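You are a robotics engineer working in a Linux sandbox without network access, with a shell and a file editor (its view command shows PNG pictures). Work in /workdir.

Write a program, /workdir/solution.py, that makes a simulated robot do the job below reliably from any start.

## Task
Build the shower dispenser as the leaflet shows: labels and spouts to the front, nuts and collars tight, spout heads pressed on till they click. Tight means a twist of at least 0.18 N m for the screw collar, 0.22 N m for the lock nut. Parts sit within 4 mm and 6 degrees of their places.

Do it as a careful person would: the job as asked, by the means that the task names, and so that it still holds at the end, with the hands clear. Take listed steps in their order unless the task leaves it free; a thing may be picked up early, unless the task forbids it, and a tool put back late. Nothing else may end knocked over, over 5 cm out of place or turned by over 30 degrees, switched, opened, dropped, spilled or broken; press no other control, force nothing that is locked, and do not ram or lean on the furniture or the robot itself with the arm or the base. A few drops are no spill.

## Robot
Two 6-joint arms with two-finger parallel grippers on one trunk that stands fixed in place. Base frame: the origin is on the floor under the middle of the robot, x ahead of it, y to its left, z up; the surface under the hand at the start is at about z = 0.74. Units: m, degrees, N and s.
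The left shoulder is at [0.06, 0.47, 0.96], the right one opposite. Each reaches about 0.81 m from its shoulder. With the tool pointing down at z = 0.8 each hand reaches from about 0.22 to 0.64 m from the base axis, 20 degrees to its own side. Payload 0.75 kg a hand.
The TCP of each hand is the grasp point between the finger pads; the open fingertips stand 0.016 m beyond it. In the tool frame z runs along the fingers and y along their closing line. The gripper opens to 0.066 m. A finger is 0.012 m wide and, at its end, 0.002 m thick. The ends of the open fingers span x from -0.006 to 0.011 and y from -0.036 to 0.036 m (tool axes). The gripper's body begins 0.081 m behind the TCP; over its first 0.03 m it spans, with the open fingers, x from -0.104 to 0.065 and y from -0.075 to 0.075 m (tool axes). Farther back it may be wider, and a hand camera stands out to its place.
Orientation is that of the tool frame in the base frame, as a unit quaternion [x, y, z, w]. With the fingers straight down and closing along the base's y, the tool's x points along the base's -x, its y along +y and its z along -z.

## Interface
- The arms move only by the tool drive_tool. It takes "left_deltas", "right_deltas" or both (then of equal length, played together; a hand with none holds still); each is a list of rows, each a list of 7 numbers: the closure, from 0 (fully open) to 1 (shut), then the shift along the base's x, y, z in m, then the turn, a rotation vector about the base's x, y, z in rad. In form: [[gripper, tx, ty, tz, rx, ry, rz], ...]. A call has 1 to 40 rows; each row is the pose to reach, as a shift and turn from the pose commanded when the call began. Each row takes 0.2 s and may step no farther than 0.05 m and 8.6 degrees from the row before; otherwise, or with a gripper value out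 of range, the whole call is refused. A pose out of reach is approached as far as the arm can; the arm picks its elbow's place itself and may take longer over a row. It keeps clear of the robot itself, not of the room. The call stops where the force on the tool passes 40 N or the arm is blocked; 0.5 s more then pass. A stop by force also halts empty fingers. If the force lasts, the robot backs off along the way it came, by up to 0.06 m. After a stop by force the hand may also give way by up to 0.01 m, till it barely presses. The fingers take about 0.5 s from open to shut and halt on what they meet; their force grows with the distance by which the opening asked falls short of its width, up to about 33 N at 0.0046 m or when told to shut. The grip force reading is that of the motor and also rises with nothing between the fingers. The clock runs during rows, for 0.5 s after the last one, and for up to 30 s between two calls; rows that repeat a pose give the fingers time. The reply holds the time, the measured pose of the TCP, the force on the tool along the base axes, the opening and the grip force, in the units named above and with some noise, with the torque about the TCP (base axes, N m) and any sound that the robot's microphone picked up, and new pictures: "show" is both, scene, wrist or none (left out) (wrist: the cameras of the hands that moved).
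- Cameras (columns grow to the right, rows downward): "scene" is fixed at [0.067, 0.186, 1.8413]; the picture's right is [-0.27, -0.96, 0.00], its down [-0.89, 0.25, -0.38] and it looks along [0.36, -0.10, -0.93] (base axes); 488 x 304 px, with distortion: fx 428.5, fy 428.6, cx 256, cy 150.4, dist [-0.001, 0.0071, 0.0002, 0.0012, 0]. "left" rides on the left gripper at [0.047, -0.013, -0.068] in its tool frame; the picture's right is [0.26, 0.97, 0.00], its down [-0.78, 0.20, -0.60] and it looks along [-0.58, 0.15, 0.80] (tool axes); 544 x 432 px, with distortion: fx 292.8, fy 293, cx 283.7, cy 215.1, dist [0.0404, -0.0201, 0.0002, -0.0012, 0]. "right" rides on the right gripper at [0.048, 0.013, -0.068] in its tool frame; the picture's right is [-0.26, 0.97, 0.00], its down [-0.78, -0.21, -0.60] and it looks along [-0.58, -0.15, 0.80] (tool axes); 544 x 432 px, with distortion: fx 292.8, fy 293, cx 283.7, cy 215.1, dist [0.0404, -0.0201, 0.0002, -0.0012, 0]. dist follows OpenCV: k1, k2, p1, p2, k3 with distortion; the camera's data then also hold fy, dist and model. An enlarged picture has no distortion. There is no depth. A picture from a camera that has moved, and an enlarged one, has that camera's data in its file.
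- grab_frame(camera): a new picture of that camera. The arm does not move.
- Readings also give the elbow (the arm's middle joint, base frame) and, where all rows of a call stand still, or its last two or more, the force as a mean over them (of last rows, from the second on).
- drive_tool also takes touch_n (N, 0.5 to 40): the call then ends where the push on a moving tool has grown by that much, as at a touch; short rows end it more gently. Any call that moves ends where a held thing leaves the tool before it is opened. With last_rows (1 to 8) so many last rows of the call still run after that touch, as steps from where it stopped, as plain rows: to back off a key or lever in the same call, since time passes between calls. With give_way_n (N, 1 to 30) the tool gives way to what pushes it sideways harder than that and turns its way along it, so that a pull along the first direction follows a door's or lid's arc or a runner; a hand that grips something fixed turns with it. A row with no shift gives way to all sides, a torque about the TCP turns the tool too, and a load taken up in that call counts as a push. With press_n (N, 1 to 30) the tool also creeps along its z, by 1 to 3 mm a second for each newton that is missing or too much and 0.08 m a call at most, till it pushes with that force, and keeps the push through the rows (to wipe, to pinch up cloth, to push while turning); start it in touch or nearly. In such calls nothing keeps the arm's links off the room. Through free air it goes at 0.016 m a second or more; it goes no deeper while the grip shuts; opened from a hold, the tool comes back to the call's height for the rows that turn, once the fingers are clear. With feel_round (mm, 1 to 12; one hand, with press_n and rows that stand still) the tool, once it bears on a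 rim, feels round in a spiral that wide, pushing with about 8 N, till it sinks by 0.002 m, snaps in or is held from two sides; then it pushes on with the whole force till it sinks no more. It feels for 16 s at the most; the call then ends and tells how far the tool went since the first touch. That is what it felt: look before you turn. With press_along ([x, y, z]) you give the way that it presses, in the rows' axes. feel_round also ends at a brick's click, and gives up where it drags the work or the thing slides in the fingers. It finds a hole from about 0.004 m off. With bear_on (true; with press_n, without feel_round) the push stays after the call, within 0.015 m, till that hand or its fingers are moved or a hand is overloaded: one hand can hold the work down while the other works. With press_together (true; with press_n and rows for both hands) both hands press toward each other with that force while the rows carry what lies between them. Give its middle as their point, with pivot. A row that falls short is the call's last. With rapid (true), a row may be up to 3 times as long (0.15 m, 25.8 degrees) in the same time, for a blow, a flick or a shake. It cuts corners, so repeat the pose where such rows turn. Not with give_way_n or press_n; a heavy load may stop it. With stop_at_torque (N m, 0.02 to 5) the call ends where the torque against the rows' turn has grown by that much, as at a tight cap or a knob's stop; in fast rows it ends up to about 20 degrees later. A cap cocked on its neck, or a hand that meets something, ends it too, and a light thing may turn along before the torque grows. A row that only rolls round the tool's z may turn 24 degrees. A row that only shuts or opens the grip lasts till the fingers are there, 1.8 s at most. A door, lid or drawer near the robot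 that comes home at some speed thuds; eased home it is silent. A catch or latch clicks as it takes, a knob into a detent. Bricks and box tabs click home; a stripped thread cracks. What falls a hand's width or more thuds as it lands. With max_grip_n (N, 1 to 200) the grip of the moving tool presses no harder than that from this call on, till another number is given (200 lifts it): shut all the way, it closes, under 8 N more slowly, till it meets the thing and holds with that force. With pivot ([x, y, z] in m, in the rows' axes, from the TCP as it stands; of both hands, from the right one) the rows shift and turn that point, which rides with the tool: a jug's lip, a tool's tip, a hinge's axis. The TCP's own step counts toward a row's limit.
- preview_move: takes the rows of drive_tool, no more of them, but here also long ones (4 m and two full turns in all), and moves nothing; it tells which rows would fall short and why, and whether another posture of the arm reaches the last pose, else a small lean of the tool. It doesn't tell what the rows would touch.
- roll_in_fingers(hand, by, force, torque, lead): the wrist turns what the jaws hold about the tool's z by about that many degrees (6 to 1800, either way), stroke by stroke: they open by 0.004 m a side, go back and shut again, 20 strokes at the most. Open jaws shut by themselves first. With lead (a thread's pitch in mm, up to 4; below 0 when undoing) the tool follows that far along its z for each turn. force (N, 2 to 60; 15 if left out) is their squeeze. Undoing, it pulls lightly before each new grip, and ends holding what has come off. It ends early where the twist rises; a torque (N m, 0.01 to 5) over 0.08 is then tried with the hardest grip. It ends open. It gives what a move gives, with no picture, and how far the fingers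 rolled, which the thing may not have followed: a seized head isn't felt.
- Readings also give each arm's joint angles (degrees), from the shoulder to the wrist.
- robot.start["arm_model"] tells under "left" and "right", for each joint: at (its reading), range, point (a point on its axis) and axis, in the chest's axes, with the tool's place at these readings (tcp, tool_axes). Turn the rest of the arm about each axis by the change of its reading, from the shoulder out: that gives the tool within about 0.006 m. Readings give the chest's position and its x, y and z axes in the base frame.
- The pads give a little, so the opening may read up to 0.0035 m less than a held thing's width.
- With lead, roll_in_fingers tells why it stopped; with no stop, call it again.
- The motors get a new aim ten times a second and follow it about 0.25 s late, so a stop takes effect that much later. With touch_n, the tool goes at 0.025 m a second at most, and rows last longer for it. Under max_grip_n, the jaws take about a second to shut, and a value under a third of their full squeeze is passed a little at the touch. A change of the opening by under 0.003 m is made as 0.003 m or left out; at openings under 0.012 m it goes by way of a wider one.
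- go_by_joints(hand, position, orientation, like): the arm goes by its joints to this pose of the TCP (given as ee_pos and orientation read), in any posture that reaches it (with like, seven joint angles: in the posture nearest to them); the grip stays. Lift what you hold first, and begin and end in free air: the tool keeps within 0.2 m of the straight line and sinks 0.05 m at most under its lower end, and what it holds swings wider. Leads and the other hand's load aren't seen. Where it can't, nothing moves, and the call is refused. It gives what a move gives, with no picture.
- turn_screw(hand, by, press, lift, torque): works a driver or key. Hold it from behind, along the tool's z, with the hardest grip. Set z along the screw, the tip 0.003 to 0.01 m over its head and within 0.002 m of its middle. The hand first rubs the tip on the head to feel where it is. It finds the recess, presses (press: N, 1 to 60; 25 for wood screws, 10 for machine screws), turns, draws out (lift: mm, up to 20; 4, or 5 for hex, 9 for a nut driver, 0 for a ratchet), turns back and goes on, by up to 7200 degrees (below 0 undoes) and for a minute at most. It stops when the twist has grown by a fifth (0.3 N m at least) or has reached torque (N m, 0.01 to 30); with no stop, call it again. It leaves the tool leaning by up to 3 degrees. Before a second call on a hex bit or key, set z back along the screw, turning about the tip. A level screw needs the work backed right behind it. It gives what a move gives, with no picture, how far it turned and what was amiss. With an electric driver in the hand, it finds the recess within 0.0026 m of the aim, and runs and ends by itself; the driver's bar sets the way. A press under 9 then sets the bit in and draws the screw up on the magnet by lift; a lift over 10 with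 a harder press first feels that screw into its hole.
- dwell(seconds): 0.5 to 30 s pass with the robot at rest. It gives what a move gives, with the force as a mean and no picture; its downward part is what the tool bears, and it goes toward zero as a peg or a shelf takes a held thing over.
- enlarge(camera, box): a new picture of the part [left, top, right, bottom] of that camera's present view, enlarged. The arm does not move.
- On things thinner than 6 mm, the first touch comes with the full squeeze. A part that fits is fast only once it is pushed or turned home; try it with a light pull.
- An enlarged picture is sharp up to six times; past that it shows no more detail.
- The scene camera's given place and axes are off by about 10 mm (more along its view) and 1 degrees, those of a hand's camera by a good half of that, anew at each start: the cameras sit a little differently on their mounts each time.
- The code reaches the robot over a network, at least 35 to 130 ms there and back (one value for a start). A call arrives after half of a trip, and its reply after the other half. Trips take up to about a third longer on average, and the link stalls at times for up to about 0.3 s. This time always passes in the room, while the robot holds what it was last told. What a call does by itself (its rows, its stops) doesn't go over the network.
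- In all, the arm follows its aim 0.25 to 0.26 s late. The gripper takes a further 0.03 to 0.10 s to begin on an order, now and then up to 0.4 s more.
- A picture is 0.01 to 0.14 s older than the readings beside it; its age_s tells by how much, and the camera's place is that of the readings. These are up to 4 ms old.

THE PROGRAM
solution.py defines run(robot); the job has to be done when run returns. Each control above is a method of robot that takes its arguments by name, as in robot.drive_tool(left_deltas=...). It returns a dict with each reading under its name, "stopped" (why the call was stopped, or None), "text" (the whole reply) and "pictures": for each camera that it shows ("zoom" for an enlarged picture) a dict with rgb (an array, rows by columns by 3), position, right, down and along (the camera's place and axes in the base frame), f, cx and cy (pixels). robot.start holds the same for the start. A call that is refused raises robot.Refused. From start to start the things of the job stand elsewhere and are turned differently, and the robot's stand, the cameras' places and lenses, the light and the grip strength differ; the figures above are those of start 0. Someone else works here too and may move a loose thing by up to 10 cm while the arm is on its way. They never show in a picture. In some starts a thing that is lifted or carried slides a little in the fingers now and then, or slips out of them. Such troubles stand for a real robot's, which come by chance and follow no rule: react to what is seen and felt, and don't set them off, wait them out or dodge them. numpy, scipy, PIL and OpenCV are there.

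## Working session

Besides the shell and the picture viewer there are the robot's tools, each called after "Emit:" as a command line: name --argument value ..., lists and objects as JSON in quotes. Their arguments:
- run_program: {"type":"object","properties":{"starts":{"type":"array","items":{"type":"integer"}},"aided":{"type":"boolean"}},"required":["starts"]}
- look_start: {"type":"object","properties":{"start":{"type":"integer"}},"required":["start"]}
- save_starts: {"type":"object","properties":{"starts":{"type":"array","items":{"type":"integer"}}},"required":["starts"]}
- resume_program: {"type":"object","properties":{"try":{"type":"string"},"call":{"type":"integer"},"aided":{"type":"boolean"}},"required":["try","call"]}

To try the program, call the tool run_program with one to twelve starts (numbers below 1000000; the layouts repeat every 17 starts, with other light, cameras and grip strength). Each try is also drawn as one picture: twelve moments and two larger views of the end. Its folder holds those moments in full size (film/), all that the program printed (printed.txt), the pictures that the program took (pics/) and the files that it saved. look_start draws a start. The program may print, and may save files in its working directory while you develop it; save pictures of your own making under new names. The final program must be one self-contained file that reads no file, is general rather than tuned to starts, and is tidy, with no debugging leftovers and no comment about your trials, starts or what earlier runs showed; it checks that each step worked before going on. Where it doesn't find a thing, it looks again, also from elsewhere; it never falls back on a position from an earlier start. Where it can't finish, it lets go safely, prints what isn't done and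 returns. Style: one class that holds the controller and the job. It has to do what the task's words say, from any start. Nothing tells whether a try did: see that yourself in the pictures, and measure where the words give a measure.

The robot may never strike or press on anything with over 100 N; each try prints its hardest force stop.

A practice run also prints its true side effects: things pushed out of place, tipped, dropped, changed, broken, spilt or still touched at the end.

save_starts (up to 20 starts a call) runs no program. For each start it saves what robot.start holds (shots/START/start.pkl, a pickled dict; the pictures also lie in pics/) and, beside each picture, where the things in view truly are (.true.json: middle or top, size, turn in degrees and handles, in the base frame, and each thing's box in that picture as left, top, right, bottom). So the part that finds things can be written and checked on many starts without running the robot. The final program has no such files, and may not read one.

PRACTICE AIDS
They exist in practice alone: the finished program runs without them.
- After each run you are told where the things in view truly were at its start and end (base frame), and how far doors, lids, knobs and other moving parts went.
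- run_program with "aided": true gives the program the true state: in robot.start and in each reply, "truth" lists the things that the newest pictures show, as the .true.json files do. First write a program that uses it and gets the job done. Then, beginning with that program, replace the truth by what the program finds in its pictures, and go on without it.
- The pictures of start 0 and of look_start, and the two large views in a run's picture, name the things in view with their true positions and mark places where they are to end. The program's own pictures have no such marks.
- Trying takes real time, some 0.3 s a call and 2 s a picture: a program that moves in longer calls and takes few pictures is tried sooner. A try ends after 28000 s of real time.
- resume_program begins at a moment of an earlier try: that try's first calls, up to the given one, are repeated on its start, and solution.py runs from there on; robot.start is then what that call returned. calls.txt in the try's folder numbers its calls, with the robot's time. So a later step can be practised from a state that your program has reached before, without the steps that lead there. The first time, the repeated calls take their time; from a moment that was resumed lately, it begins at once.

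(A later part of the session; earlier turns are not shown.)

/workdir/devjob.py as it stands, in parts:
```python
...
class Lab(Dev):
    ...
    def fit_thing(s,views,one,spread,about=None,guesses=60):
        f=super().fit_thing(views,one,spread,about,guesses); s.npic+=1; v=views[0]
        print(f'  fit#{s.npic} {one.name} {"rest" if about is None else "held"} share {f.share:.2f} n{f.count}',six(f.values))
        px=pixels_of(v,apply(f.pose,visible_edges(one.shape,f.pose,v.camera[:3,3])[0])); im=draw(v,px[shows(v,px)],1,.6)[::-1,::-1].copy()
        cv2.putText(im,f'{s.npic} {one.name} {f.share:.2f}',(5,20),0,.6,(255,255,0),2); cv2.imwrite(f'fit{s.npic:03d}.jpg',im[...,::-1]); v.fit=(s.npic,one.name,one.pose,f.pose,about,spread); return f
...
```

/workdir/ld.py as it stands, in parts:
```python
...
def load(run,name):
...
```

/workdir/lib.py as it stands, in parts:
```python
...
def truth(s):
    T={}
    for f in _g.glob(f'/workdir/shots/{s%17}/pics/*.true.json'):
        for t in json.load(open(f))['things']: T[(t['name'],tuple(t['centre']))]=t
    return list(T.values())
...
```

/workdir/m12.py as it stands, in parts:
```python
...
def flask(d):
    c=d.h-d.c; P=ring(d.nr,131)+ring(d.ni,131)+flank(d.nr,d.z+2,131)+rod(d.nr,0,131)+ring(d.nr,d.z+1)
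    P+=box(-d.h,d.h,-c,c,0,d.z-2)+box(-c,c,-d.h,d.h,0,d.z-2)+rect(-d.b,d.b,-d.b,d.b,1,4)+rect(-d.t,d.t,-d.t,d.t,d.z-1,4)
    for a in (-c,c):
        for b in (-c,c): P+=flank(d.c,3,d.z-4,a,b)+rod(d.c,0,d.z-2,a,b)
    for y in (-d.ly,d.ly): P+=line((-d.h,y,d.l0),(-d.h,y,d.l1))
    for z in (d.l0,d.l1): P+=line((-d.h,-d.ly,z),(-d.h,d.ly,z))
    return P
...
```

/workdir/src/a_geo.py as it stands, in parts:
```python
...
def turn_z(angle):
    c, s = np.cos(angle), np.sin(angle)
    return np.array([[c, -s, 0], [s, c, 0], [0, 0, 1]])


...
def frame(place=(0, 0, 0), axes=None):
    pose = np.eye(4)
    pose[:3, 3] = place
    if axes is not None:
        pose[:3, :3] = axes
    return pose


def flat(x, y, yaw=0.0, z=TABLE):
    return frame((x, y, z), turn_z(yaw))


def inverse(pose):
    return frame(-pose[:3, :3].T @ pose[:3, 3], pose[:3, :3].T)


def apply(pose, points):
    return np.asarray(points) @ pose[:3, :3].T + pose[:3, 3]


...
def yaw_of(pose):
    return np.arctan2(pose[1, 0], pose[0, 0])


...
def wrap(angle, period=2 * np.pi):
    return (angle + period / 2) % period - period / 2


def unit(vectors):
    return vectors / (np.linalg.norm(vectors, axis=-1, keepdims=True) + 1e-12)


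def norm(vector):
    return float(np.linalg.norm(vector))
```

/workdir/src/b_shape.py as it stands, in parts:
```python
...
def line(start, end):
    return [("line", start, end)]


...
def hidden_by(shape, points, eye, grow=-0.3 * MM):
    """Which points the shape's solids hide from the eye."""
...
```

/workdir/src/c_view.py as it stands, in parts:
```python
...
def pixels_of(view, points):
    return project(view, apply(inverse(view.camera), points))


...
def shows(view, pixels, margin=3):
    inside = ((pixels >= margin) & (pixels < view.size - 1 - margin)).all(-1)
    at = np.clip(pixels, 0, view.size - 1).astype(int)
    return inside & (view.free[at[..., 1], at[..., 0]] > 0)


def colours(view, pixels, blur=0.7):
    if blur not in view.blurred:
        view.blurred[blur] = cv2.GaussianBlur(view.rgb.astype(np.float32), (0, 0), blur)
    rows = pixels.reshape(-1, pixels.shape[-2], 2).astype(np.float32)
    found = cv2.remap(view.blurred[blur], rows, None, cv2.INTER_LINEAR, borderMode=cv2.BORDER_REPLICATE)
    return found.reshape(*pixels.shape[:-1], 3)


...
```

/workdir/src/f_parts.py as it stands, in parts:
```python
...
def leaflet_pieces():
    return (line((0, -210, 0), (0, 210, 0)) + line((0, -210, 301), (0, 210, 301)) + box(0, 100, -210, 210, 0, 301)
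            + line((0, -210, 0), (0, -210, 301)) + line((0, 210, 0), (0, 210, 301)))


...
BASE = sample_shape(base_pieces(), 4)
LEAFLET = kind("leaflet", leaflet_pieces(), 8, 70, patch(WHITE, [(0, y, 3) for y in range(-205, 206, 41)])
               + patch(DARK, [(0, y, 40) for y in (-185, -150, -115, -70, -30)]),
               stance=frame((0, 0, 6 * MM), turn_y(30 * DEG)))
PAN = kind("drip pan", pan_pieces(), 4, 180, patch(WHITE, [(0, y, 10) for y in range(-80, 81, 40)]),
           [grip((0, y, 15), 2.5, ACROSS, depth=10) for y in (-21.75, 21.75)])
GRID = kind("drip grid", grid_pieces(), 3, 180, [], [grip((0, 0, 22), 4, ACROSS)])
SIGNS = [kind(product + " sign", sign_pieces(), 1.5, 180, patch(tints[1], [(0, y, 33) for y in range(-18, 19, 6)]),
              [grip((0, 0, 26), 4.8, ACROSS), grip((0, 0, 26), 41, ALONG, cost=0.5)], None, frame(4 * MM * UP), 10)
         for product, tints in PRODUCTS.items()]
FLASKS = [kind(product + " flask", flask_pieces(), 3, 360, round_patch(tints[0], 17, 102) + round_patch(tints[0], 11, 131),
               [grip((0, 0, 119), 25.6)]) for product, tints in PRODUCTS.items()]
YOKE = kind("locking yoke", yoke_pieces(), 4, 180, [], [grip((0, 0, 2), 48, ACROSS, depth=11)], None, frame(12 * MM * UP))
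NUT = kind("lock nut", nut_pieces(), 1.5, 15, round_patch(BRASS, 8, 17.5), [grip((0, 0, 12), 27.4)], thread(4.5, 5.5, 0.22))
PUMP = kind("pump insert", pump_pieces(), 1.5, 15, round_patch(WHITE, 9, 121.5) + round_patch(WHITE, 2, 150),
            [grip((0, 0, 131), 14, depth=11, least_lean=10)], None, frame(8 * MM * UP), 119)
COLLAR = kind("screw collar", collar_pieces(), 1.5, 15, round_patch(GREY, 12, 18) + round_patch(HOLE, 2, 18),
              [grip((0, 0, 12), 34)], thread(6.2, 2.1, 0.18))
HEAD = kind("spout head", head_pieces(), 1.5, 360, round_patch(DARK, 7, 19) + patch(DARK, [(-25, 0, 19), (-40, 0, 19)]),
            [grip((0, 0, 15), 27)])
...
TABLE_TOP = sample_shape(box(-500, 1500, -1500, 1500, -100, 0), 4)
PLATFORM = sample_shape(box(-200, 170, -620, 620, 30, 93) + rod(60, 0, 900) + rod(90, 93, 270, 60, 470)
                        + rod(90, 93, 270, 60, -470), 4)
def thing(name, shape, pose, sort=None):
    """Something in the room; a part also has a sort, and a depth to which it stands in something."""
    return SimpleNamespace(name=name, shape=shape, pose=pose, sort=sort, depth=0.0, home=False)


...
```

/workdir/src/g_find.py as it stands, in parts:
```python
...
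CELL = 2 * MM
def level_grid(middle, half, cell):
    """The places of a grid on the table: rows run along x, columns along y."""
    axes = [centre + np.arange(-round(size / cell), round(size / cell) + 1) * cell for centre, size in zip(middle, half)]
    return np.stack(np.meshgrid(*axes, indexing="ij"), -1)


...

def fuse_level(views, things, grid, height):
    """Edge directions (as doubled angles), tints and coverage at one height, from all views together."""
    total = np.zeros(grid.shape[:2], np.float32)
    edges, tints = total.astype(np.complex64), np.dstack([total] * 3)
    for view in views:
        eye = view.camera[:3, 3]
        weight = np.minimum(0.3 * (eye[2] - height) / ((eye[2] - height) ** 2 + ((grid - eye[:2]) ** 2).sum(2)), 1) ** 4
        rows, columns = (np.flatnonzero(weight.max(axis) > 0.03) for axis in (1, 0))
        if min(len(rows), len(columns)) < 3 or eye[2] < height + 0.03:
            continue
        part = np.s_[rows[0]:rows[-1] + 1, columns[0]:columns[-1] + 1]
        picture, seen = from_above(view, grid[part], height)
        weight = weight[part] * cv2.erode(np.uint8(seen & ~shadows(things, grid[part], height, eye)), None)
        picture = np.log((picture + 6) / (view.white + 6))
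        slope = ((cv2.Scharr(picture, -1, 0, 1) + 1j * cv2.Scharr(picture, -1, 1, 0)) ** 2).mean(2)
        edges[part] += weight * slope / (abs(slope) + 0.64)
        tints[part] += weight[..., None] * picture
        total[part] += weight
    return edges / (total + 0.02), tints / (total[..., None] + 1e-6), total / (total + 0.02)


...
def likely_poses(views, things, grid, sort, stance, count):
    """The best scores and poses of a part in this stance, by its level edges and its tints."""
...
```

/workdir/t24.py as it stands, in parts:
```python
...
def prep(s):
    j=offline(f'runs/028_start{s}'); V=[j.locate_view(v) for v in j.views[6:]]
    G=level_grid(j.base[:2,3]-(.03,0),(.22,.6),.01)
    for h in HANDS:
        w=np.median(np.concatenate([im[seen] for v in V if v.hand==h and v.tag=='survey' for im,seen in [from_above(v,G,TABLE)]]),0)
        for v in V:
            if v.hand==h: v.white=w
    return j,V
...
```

```bash
cd /workdir && python - <<'E'
p='src/f_parts.py'; s=open(p).read()
s=s.replace('''    return (line((0, -210, 0), (0, 210, 0)) + line((0, -210, 301), (0, 210, 301)) + box(0, 100, -210, 210, 0, 301)
            + line((0, -210, 0), (0, -210, 301)) + line((0, 210, 0), (0, 210, 301)))''','''    pieces = line((0, -210, 0), (0, 210, 0)) + box(0, 100, -210, 210, 0, 301)
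    return pieces + line((0, -210, 0), (0, -210, 301)) + line((0, 210, 0), (0, 210, 301))''')
open(p,'w').write(s)
open('src/g_find.py','a').write('''

def best_views(views, things, part, count):
    """The views that show most of a part, and from nearest."""
    def worth(view):
        points, eye = apply(part.pose, part.shape.points[::3]), view.camera[:3, 3]
        seen = shows(view, pixels_of(view, points)) & ~hidden_among(things, points, eye)
        return seen.mean() / norm(points.mean(0) - eye) ** 2

    return sorted(views, key=worth, reverse=True)[:count]


def hidden_among(things, points, eye):
    backs = [(one.shape, inverse(one.pose)) for one in things]
    return np.any([hidden_by(shape, apply(back, points), apply(back, eye)) for shape, back in backs], 0)
''')
E
cat > t26.py <<'E'
__name__='x'; exec(open('/workdir/t24.py').read())
for s in eval(sys.argv[1]):
    j,V0=prep(s); V=[v for v in V0 if v.tag=='survey']+[v for v in V0 if v.tag!='survey'][::3]; G=level_grid((.5,0),(.35,.7),CELL); T=truth(s); print('start',s,end=''); t0=time.time()
    j.things=[thing("table", TABLE_TOP, flat(0, 0)), thing("platform", PLATFORM, flat(0, 0)),thing('base',BASE,j.base)]
    for k,n in [(LEAFLET,1)]+[(f,1) for f in FLASKS]+[(PUMP,3),(YOKE,1),(PAN,1),(GRID,1)]+[(f,1) for f in SIGNS]+[(HEAD,3),(NUT,2),(COLLAR,3)]:
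        F=likely_poses(V,j.things,G if k is not LEAFLET else level_grid(j.base[:2,3]+(.2,0),(.16,.4),CELL),k,k.stance,n+1); o=''
        for i,(sc,P) in enumerate(F):
            p=thing(k.name,k.shape,P,k); U=best_views(V0,j.things,p,4 if k is not LEAFLET else 12)
            f=j.fit_thing(U,p,[2*MM,2*MM if k is not LEAFLET else .02,.7*MM,.1*DEG,.1*DEG,.01*DEG if k.period<60 else 2*MM/k.shape.high[1]/2],P@inverse(k.stance)); p.pose=P=f.pose
            d,nm=min((np.hypot(*(P[:2,3]-t['centre'][:2])),t['name']) for t in T)
            o+=(' ' if i<n else ' /')+f'{sc*100:.0f}:{f.share*100:.0f}'+('' if nm==k.name and d<.035 else f'({nm.split()[-1]})' if d<.035 else f'({P[0,3]*1e3:.0f},{P[1,3]*1e3:.0f})' if k is LEAFLET else '?')
            if i<n: j.things.append(p)
        print(' |',k.name.split()[-1]+o,end='')
    print(f' {time.time()-t0:4.0f}s')
    pickle.dump(j.things,open(f'v/things{s}.pkl','wb'))
E
(python t26.py 18,20,24,26 > o1.txt 2>&1 & python t26.py 29,31,32,33 > o2.txt 2>&1; wait; cat o1.txt o2.txt)
```

```text
start 18 | leaflet 60:71(640,-90) /56:70(641,-90) | flask 50:48 /14:12? | flask 45:45 /8:16 | flask 44:49 /9:16? | insert 38:48 38:48 36:55 /26:9? | yoke 85:89 /55:19? | pan 71:53 /54:20? | grid 53:73 /40:29 | sign 63:55 /28:27 | sign 64:49 /26:27(flask) | sign 60:54 /28:21? | head 62:73 58:65 56:68? /27:23(sign) | nut 67:69? 54:64? /3:24? | collar 54:45? 53:59 47:55 /13:13?   34s
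start 20 | leaflet 42:77(721,-132) /40:79(721,-132) | flask 46:45 /10:23 | flask 43:42 /11:23? | flask 49:42 /16:16? | insert 40:52 39:57 22:15? /20:17? | yoke 88:80 /57:11? | pan 68:51 /45:36 | grid 50:69 /36:39 | sign 62:48 /26:30 | sign 60:46 /20:22(flask) | sign 62:55 /27:39? | head 60:72 52:65? 47:63 /28:14? | nut 75:61? 75:61? /3:24(sign) | collar 51:53 46:46? 46:45 /12:20?   32s
start 24 | leaflet 75:83(646,-11) /67:81(646,-11) | flask 42:51 /14:21 | flask 47:49 /8:13? | flask 45:43 /9:13? | insert 38:50 37:46 36:45 /26:17(collar) | yoke 82:71 /54:10? | pan 69:53 /46:23 | grid 60:58 /44:23 | sign 63:57 /30:29(flask) | sign 60:48 /21:24(flask) | sign 62:44 /26:25? | head 61:72 55:45 53:54? /32:23 | nut 68:48? 64:56? /3:24(sign) | collar 54:49 48:55 46:43? /11:19(head)   32s
start 26 | leaflet 62:79(666,-60) /54:83(666,-60) | flask 13:52 /7:17? | flask 22:51 /7:15 | flask 57:40 /12:14? | insert 44:48 40:48 28:16(collar) /26:49 | yoke 84:76 /55:12? | pan 67:50 /47:36 | grid 47:56 /35:31 | sign 58:52 /28:31 | sign 54:45 /17:25 | sign 56:50 /28:23? | head 59:60 59:70? 58:70 /27:18? | nut 70:58? 60:55? /5:26(sign) | collar 55:51? 46:42 43:50 /12:18?   33s
start 29 | leaflet 78:90(653,77) /66:90(652,78) | flask 50:36 /11:16? | flask 46:41 /9:12 | flask 42:40 /17:12 | insert 36:47 35:57 33:56 /25:20(collar) | yoke 89:88 /55:8? | pan 68:38 /46:15 | grid 50:65 /36:31 | sign 62:41 /30:26 | sign 55:51 /19:21 | sign 57:50 /26:32? | head 58:77 57:77 56:70? /30:13? | nut 76:66? 75:63? /3:21(sign) | collar 55:60? 53:61 48:54 /11:14?   35s
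start 31 | leaflet 65:65(621,-80) /58:74(621,-80) | flask 31:47 /9:16? | flask 51:51 /15:18 | flask 44:53 /12:20 | insert 38:40 27:29 25:29 /21:8? | yoke 87:90 /60:24? | pan 74:53 /49:29 | grid 58:71 /42:26 | sign 58:48 /25:22? | sign 62:50 /20:35(flask) | sign 58:49 /30:26? | head 59:73 51:50? 50:57 /30:27? | nut 41:58? 14:58? /3:24? | collar 45:43 45:39? 44:52 /17:32?   31s
start 32 | leaflet 78:84(617,46) /73:84(617,45) | flask 49:47 /13:14(head) | flask 42:57 /20:19? | flask 53:48 /13:13? | insert 40:52 39:47 36:42 /27:14(head) | yoke 89:93 /57:10? | pan 71:55 /48:8 | grid 57:71 /42:33 | sign 67:54 /28:31 | sign 58:48 /16:14(flask) | sign 57:53 /27:25? | head 56:64 54:62? 53:63 /27:18 | nut 78:62? 59:56? /3:29(sign) | collar 55:57 55:54 51:54? /23:32?   32s
start 33 | leaflet 64:75(673,3) /60:85(674,3) | flask 35:46 /16:14 | flask 38:48 /7:10 | flask 47:41 /7:11 | insert 41:46 37:53 36:53 /28:12? | yoke 87:80 /55:25? | pan 69:53 /46:48 | grid 60:74 /41:33 | sign 58:47 /29:30 | sign 57:48 /24:19(flask) | sign 62:49 /28:21(yoke) | head 63:79 62:75 54:68? /30:17? | nut 78:63? 73:59? /4:28(sign) | collar 59:58 57:62 45:56? /12:15?   32s
```

```bash
cd /workdir && python - <<'E'
s=open('src/g_find.py').read()
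s=s.replace('picture = np.log((picture + 6) / (view.white + 6))','picture = tints_of(view, picture)')
s=s.replace('''def fuse_level(''','''def tints_of(view, rgb):
    return np.log((rgb + 6) / (view.white + 6))


def fuse_level(''')
s+='''

def label_signs(view, things, flask):
    """What a picture says for (above zero) or against the label being on each face of a flask."""
    eye, signs = view.camera[:3, 3], np.zeros(4)
    plain = flask.sort.patches[0][0]
    for face in range(4):
        pose = flask.pose @ frame(axes=turn_z(face * np.pi / 2))
        points = apply(pose, np.array(list(itertools.product([-24.5], range(-12, 13, 4), range(59, 88, 4)))) * MM)
        slant = unit(points.mean(0) - eye) @ pose[:3, 0]
        if slant > 0.15:
            pixels = pixels_of(view, points)
            seen = shows(view, pixels) & ~hidden_among(things, points, eye)
            strength = tints_of(view, colours(view, pixels)) @ (plain - plain.mean()) / (3 * plain.var())
            signs[face] = slant * np.mean(seen * np.clip((0.55 - strength) / 0.25, -1, 1))
    return signs
'''
open('src/g_find.py','w').write(s)
E
cat > t27.py <<'E'
__name__='x'; exec(open('/workdir/t24.py').read())
for s in (18,20,24,26,29,31,32,33):
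    j,V=prep(s); things=pickle.load(open(f'v/things{s}.pkl','rb')); T={t['name']:t for t in truth(s)}
    for p in things:
        if 'flask' in p.name:
            p.sort=[k for k in FLASKS if k.name==p.name][0]
            k=round(wrap((T[p.name]['yaw']+90)*DEG-yaw_of(p.pose))/(np.pi/2)); p.pose=p.pose@frame(axes=turn_z(k*np.pi/2))
            E=np.array([label_signs(v,things,p) for v in V])
            print(s,p.name[:5],'yaw',round(yaw_of(p.pose)/DEG),'err',round(wrap((T[p.name]['yaw']+90)*DEG-yaw_of(p.pose))/DEG,1),'sum',f3(E.sum(0)),'max',f3(E.max(0)),'min',f3(E.min(0)),'' if E.sum(0).argmax()==0 else 'WRONG')
E
python t27.py
```

```text
18 shamp yaw 175 err 1.8 sum [ 0.34 -0.34 -0.13 -4.05] max [0.34 0.   0.09 0.  ] min [ 0.   -0.17 -0.31 -0.91] 
18 condi yaw -20 err 0.8 sum [ 6.89 -7.    0.    0.06] max [0.81 0.12 0.   0.06] min [ 0.   -0.93  0.    0.  ] 
18 body  yaw 161 err 0.4 sum [  0.    -0.11 -22.39  -5.24] max [0.   0.19 0.   0.11] min [ 0.   -0.56 -0.88 -0.79] 
20 shamp yaw 7 err 1.9 sum [ 7.19 -4.66  0.   -0.38] max [0.82 0.18 0.   0.  ] min [ 0.   -0.8   0.   -0.38] 
20 condi yaw 6 err 0.0 sum [24.55  0.    0.   -5.92] max [0.81 0.   0.   0.18] min [ 0.    0.    0.   -0.65] 
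20 body  yaw 107 err 1.3 sum [  3.56   0.    -2.47 -20.63] max [0.44 0.   0.02 0.  ] min [ 0.    0.   -0.49 -0.81] 
24 shamp yaw 178 err -1.1 sum [ 0.    0.   -3.27 -9.81] max [0.   0.   0.06 0.  ] min [ 0.    0.   -0.73 -0.9 ] 
24 condi yaw -110 err -0.4 sum [  0.    -5.79 -12.78   0.  ] max [0.   0.09 0.15 0.  ] min [ 0.   -0.79 -0.9   0.  ] 
24 body  yaw -113 err -1.9 sum [ 0.2  -3.68 -9.5   0.  ] max [0.2  0.   0.02 0.  ] min [ 0.   -0.72 -0.83  0.  ] 
26 shamp yaw -57 err -0.1 sum [  0.82 -12.04  -1.43   0.  ] max [0.46 0.02 0.21 0.  ] min [ 0.   -0.8  -0.38  0.  ] 
26 condi yaw -39 err 0.1 sum [  5.11 -13.65   0.     0.  ] max [0.64 0.   0.   0.  ] min [ 0.   -0.88  0.    0.  ] 
26 body  yaw -124 err 0.6 sum [ 0.   -0.31 -0.83  0.29] max [0.   0.   0.   0.17] min [ 0.   -0.31 -0.52 -0.  ] WRONG
29 shamp yaw 135 err 0.4 sum [ 1.25  0.   -0.87 -8.61] max [0.28 0.   0.01 0.  ] min [ 0.    0.   -0.59 -0.87] 
29 condi yaw 71 err -2.0 sum [13.69  0.   -0.25 -1.46] max [0.87 0.   0.   0.19] min [ 0.    0.   -0.25 -0.66] 
29 body  yaw -24 err -3.4 sum [  2.44 -11.55   0.     0.  ] max [0.72 0.   0.   0.  ] min [ 0.   -0.94  0.    0.  ] 
31 shamp yaw -105 err -0.7 sum [  0.    -1.93 -10.78   0.  ] max [0.   0.15 0.11 0.  ] min [ 0.   -0.74 -0.91  0.  ] 
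31 condi yaw -76 err 0.2 sum [  0.52 -10.7   -8.53   0.  ] max [0.52 0.   0.13 0.  ] min [ 0.   -0.75 -0.7   0.  ] 
31 body  yaw -171 err 0.8 sum [  0.    -2.4  -20.75  -1.35] max [0.   0.   0.   0.22] min [ 0.   -0.75 -0.82 -0.51] 
32 shamp yaw -59 err 1.2 sum [  0.87 -14.45   2.75   0.  ] max [0.57 0.09 0.34 0.  ] min [ 0.   -0.87 -0.17  0.  ] WRONG
32 condi yaw -83 err 0.1 sum [  0.36 -10.35  -6.46   0.  ] max [0.23 0.04 0.21 0.  ] min [ 0.  -0.8 -0.7  0. ] 
32 body  yaw -124 err 0.1 sum [  0.    -1.59 -14.31   0.22] max [0.   0.04 0.   0.08] min [ 0.   -0.65 -0.93  0.  ] WRONG
33 shamp yaw -168 err -1.9 sum [  0.    -0.33 -14.23  -1.3 ] max [0.  0.  0.  0.2] min [ 0.   -0.33 -0.9  -0.47] 
33 condi yaw -172 err -1.8 sum [  0.    -0.09 -17.32   0.09] max [0.   0.05 0.   0.34] min [ 0.   -0.16 -0.89 -0.47] WRONG
33 body  yaw 24 err -1.1 sum [ 5.81 -4.45  0.   -0.33] max [0.66 0.12 0.   0.  ] min [ 0.   -0.73  0.   -0.28] 
```

```bash
cd /workdir && python - <<'E'
s=open('src/g_find.py').read()
a=s.index('def label_signs')
s=s[:a]+'''def label_signs(view, things, flask):
    """What a picture says for (above zero) or against each face of a flask being paler where the label goes."""
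    eye, signs = view.camera[:3, 3], np.zeros(4)
    hue = flask.sort.patches[0][0] - flask.sort.patches[0][0].mean()
    spots = np.array([[(-24.5, y, z) for y in range(-12, 13, 4) for z in heights]
                      for heights in (range(59, 88, 7), range(24, 45, 5))]) * MM
    for face in range(4):
        pose = flask.pose @ frame(axes=turn_z(face * np.pi / 2))
        points = apply(pose, spots)
        slant, pixels = unit(points[0, 0] - eye) @ pose[:3, 0], pixels_of(view, points)
        seen = shows(view, pixels) & ~hidden_among(things, points.reshape(-1, 3), eye).reshape(2, -1)
        if slant > 0.2 and seen.sum(1).min() > 8:
            strength = tints_of(view, colours(view, pixels)) @ hue / (hue @ hue)
            upper, lower = (np.median(each[own]) for each, own in zip(strength, seen))
            signs[face] = slant * seen.mean() * np.clip(lower, 0, 1) * np.clip((lower - upper - 0.35) / 0.2, -1, 1)
    return signs
'''
open('src/g_find.py','w').write(s)
E
python t27.py
```

```text
18 shamp yaw 175 err 1.8 sum [ 0.07 -0.24 -0.65 -2.97] max [0.07 0.   0.   0.  ] min [ 0.   -0.24 -0.32 -0.72] 
18 condi yaw -20 err 0.8 sum [ 5.62 -7.64  0.   -0.09] max [0.8 0.  0.  0. ] min [ 0.   -0.92  0.   -0.09] 
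18 body  yaw 161 err 0.4 sum [  0.    -2.09 -21.57  -4.49] max [0. 0. 0. 0.] min [ 0.   -0.59 -0.83 -0.66] 
20 shamp yaw 7 err 1.9 sum [ 5.54 -4.79  0.   -0.34] max [0.8 0.  0.  0. ] min [ 0.   -0.65  0.   -0.34] 
20 condi yaw 6 err 0.0 sum [22.45  0.    0.   -8.13] max [0.8 0.  0.  0. ] min [ 0.    0.    0.   -0.63] 
20 body  yaw 107 err 1.3 sum [  1.87   0.    -2.35 -19.46] max [0.28 0.   0.   0.  ] min [ 0.    0.   -0.43 -0.8 ] 
24 shamp yaw 178 err -1.1 sum [ 0.    0.   -3.34 -7.58] max [0. 0. 0. 0.] min [ 0.    0.   -0.68 -0.73] 
24 condi yaw -110 err -0.4 sum [  0.    -5.31 -11.82   0.  ] max [0. 0. 0. 0.] min [ 0.   -0.8  -0.77  0.  ] 
24 body  yaw -113 err -1.9 sum [ 0.11 -3.22 -6.39  0.  ] max [0.11 0.   0.   0.  ] min [ 0.   -0.71 -0.67  0.  ] 
26 shamp yaw -57 err -0.1 sum [  0.55 -11.4   -3.41   0.  ] max [0.34 0.   0.   0.  ] min [ 0.   -0.79 -0.38  0.  ] 
26 condi yaw -39 err 0.1 sum [  2.86 -13.19   0.     0.  ] max [0.64 0.   0.   0.  ] min [ 0.   -0.72  0.    0.  ] 
26 body  yaw -124 err 0.6 sum [ 0.   -0.24 -0.65 -0.09] max [0. 0. 0. 0.] min [ 0.   -0.24 -0.41 -0.09] 
29 shamp yaw 135 err 0.4 sum [ 0.    0.   -0.92 -6.33] max [0. 0. 0. 0.] min [ 0.    0.   -0.49 -0.76] 
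29 condi yaw 71 err -2.0 sum [10.65  0.   -0.28 -2.11] max [0.88 0.   0.   0.  ] min [ 0.    0.   -0.28 -0.55] 
29 body  yaw -24 err -3.4 sum [  1.68 -10.27   0.     0.  ] max [0.7 0.  0.  0. ] min [ 0.   -0.88  0.    0.  ] 
31 shamp yaw -105 err -0.7 sum [ 0.   -1.74 -9.42  0.  ] max [0. 0. 0. 0.] min [ 0.   -0.67 -0.82  0.  ] 
31 condi yaw -76 err 0.2 sum [ 0.41 -8.89 -8.11  0.  ] max [0.41 0.   0.   0.  ] min [ 0.   -0.73 -0.62  0.  ] 
31 body  yaw -171 err 0.8 sum [  0.    -1.99 -19.08  -3.68] max [0. 0. 0. 0.] min [ 0.   -0.68 -0.67 -0.43] 
32 shamp yaw -59 err 1.2 sum [  0.63 -10.46  -2.18   0.  ] max [0.46 0.   0.   0.  ] min [ 0.   -0.83 -0.41  0.  ] 
32 condi yaw -83 err 0.1 sum [ 0.11 -7.83 -6.32  0.  ] max [0.11 0.   0.   0.  ] min [ 0.  -0.8 -0.6  0. ] 
32 body  yaw -124 err 0.1 sum [  0.    -1.46 -10.74   0.  ] max [0. 0. 0. 0.] min [ 0.   -0.61 -0.85  0.  ] 
33 shamp yaw -168 err -1.9 sum [  0.    -0.29 -11.66  -2.72] max [0. 0. 0. 0.] min [ 0.   -0.29 -0.77 -0.43] 
33 condi yaw -172 err -1.8 sum [  0.    -0.21 -15.85  -4.5 ] max [0. 0. 0. 0.] min [ 0.   -0.11 -0.88 -0.57] 
33 body  yaw 24 err -1.1 sum [ 4.32 -3.9   0.   -0.23] max [0.58 0.   0.   0.  ] min [ 0.   -0.57  0.   -0.23] 
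```

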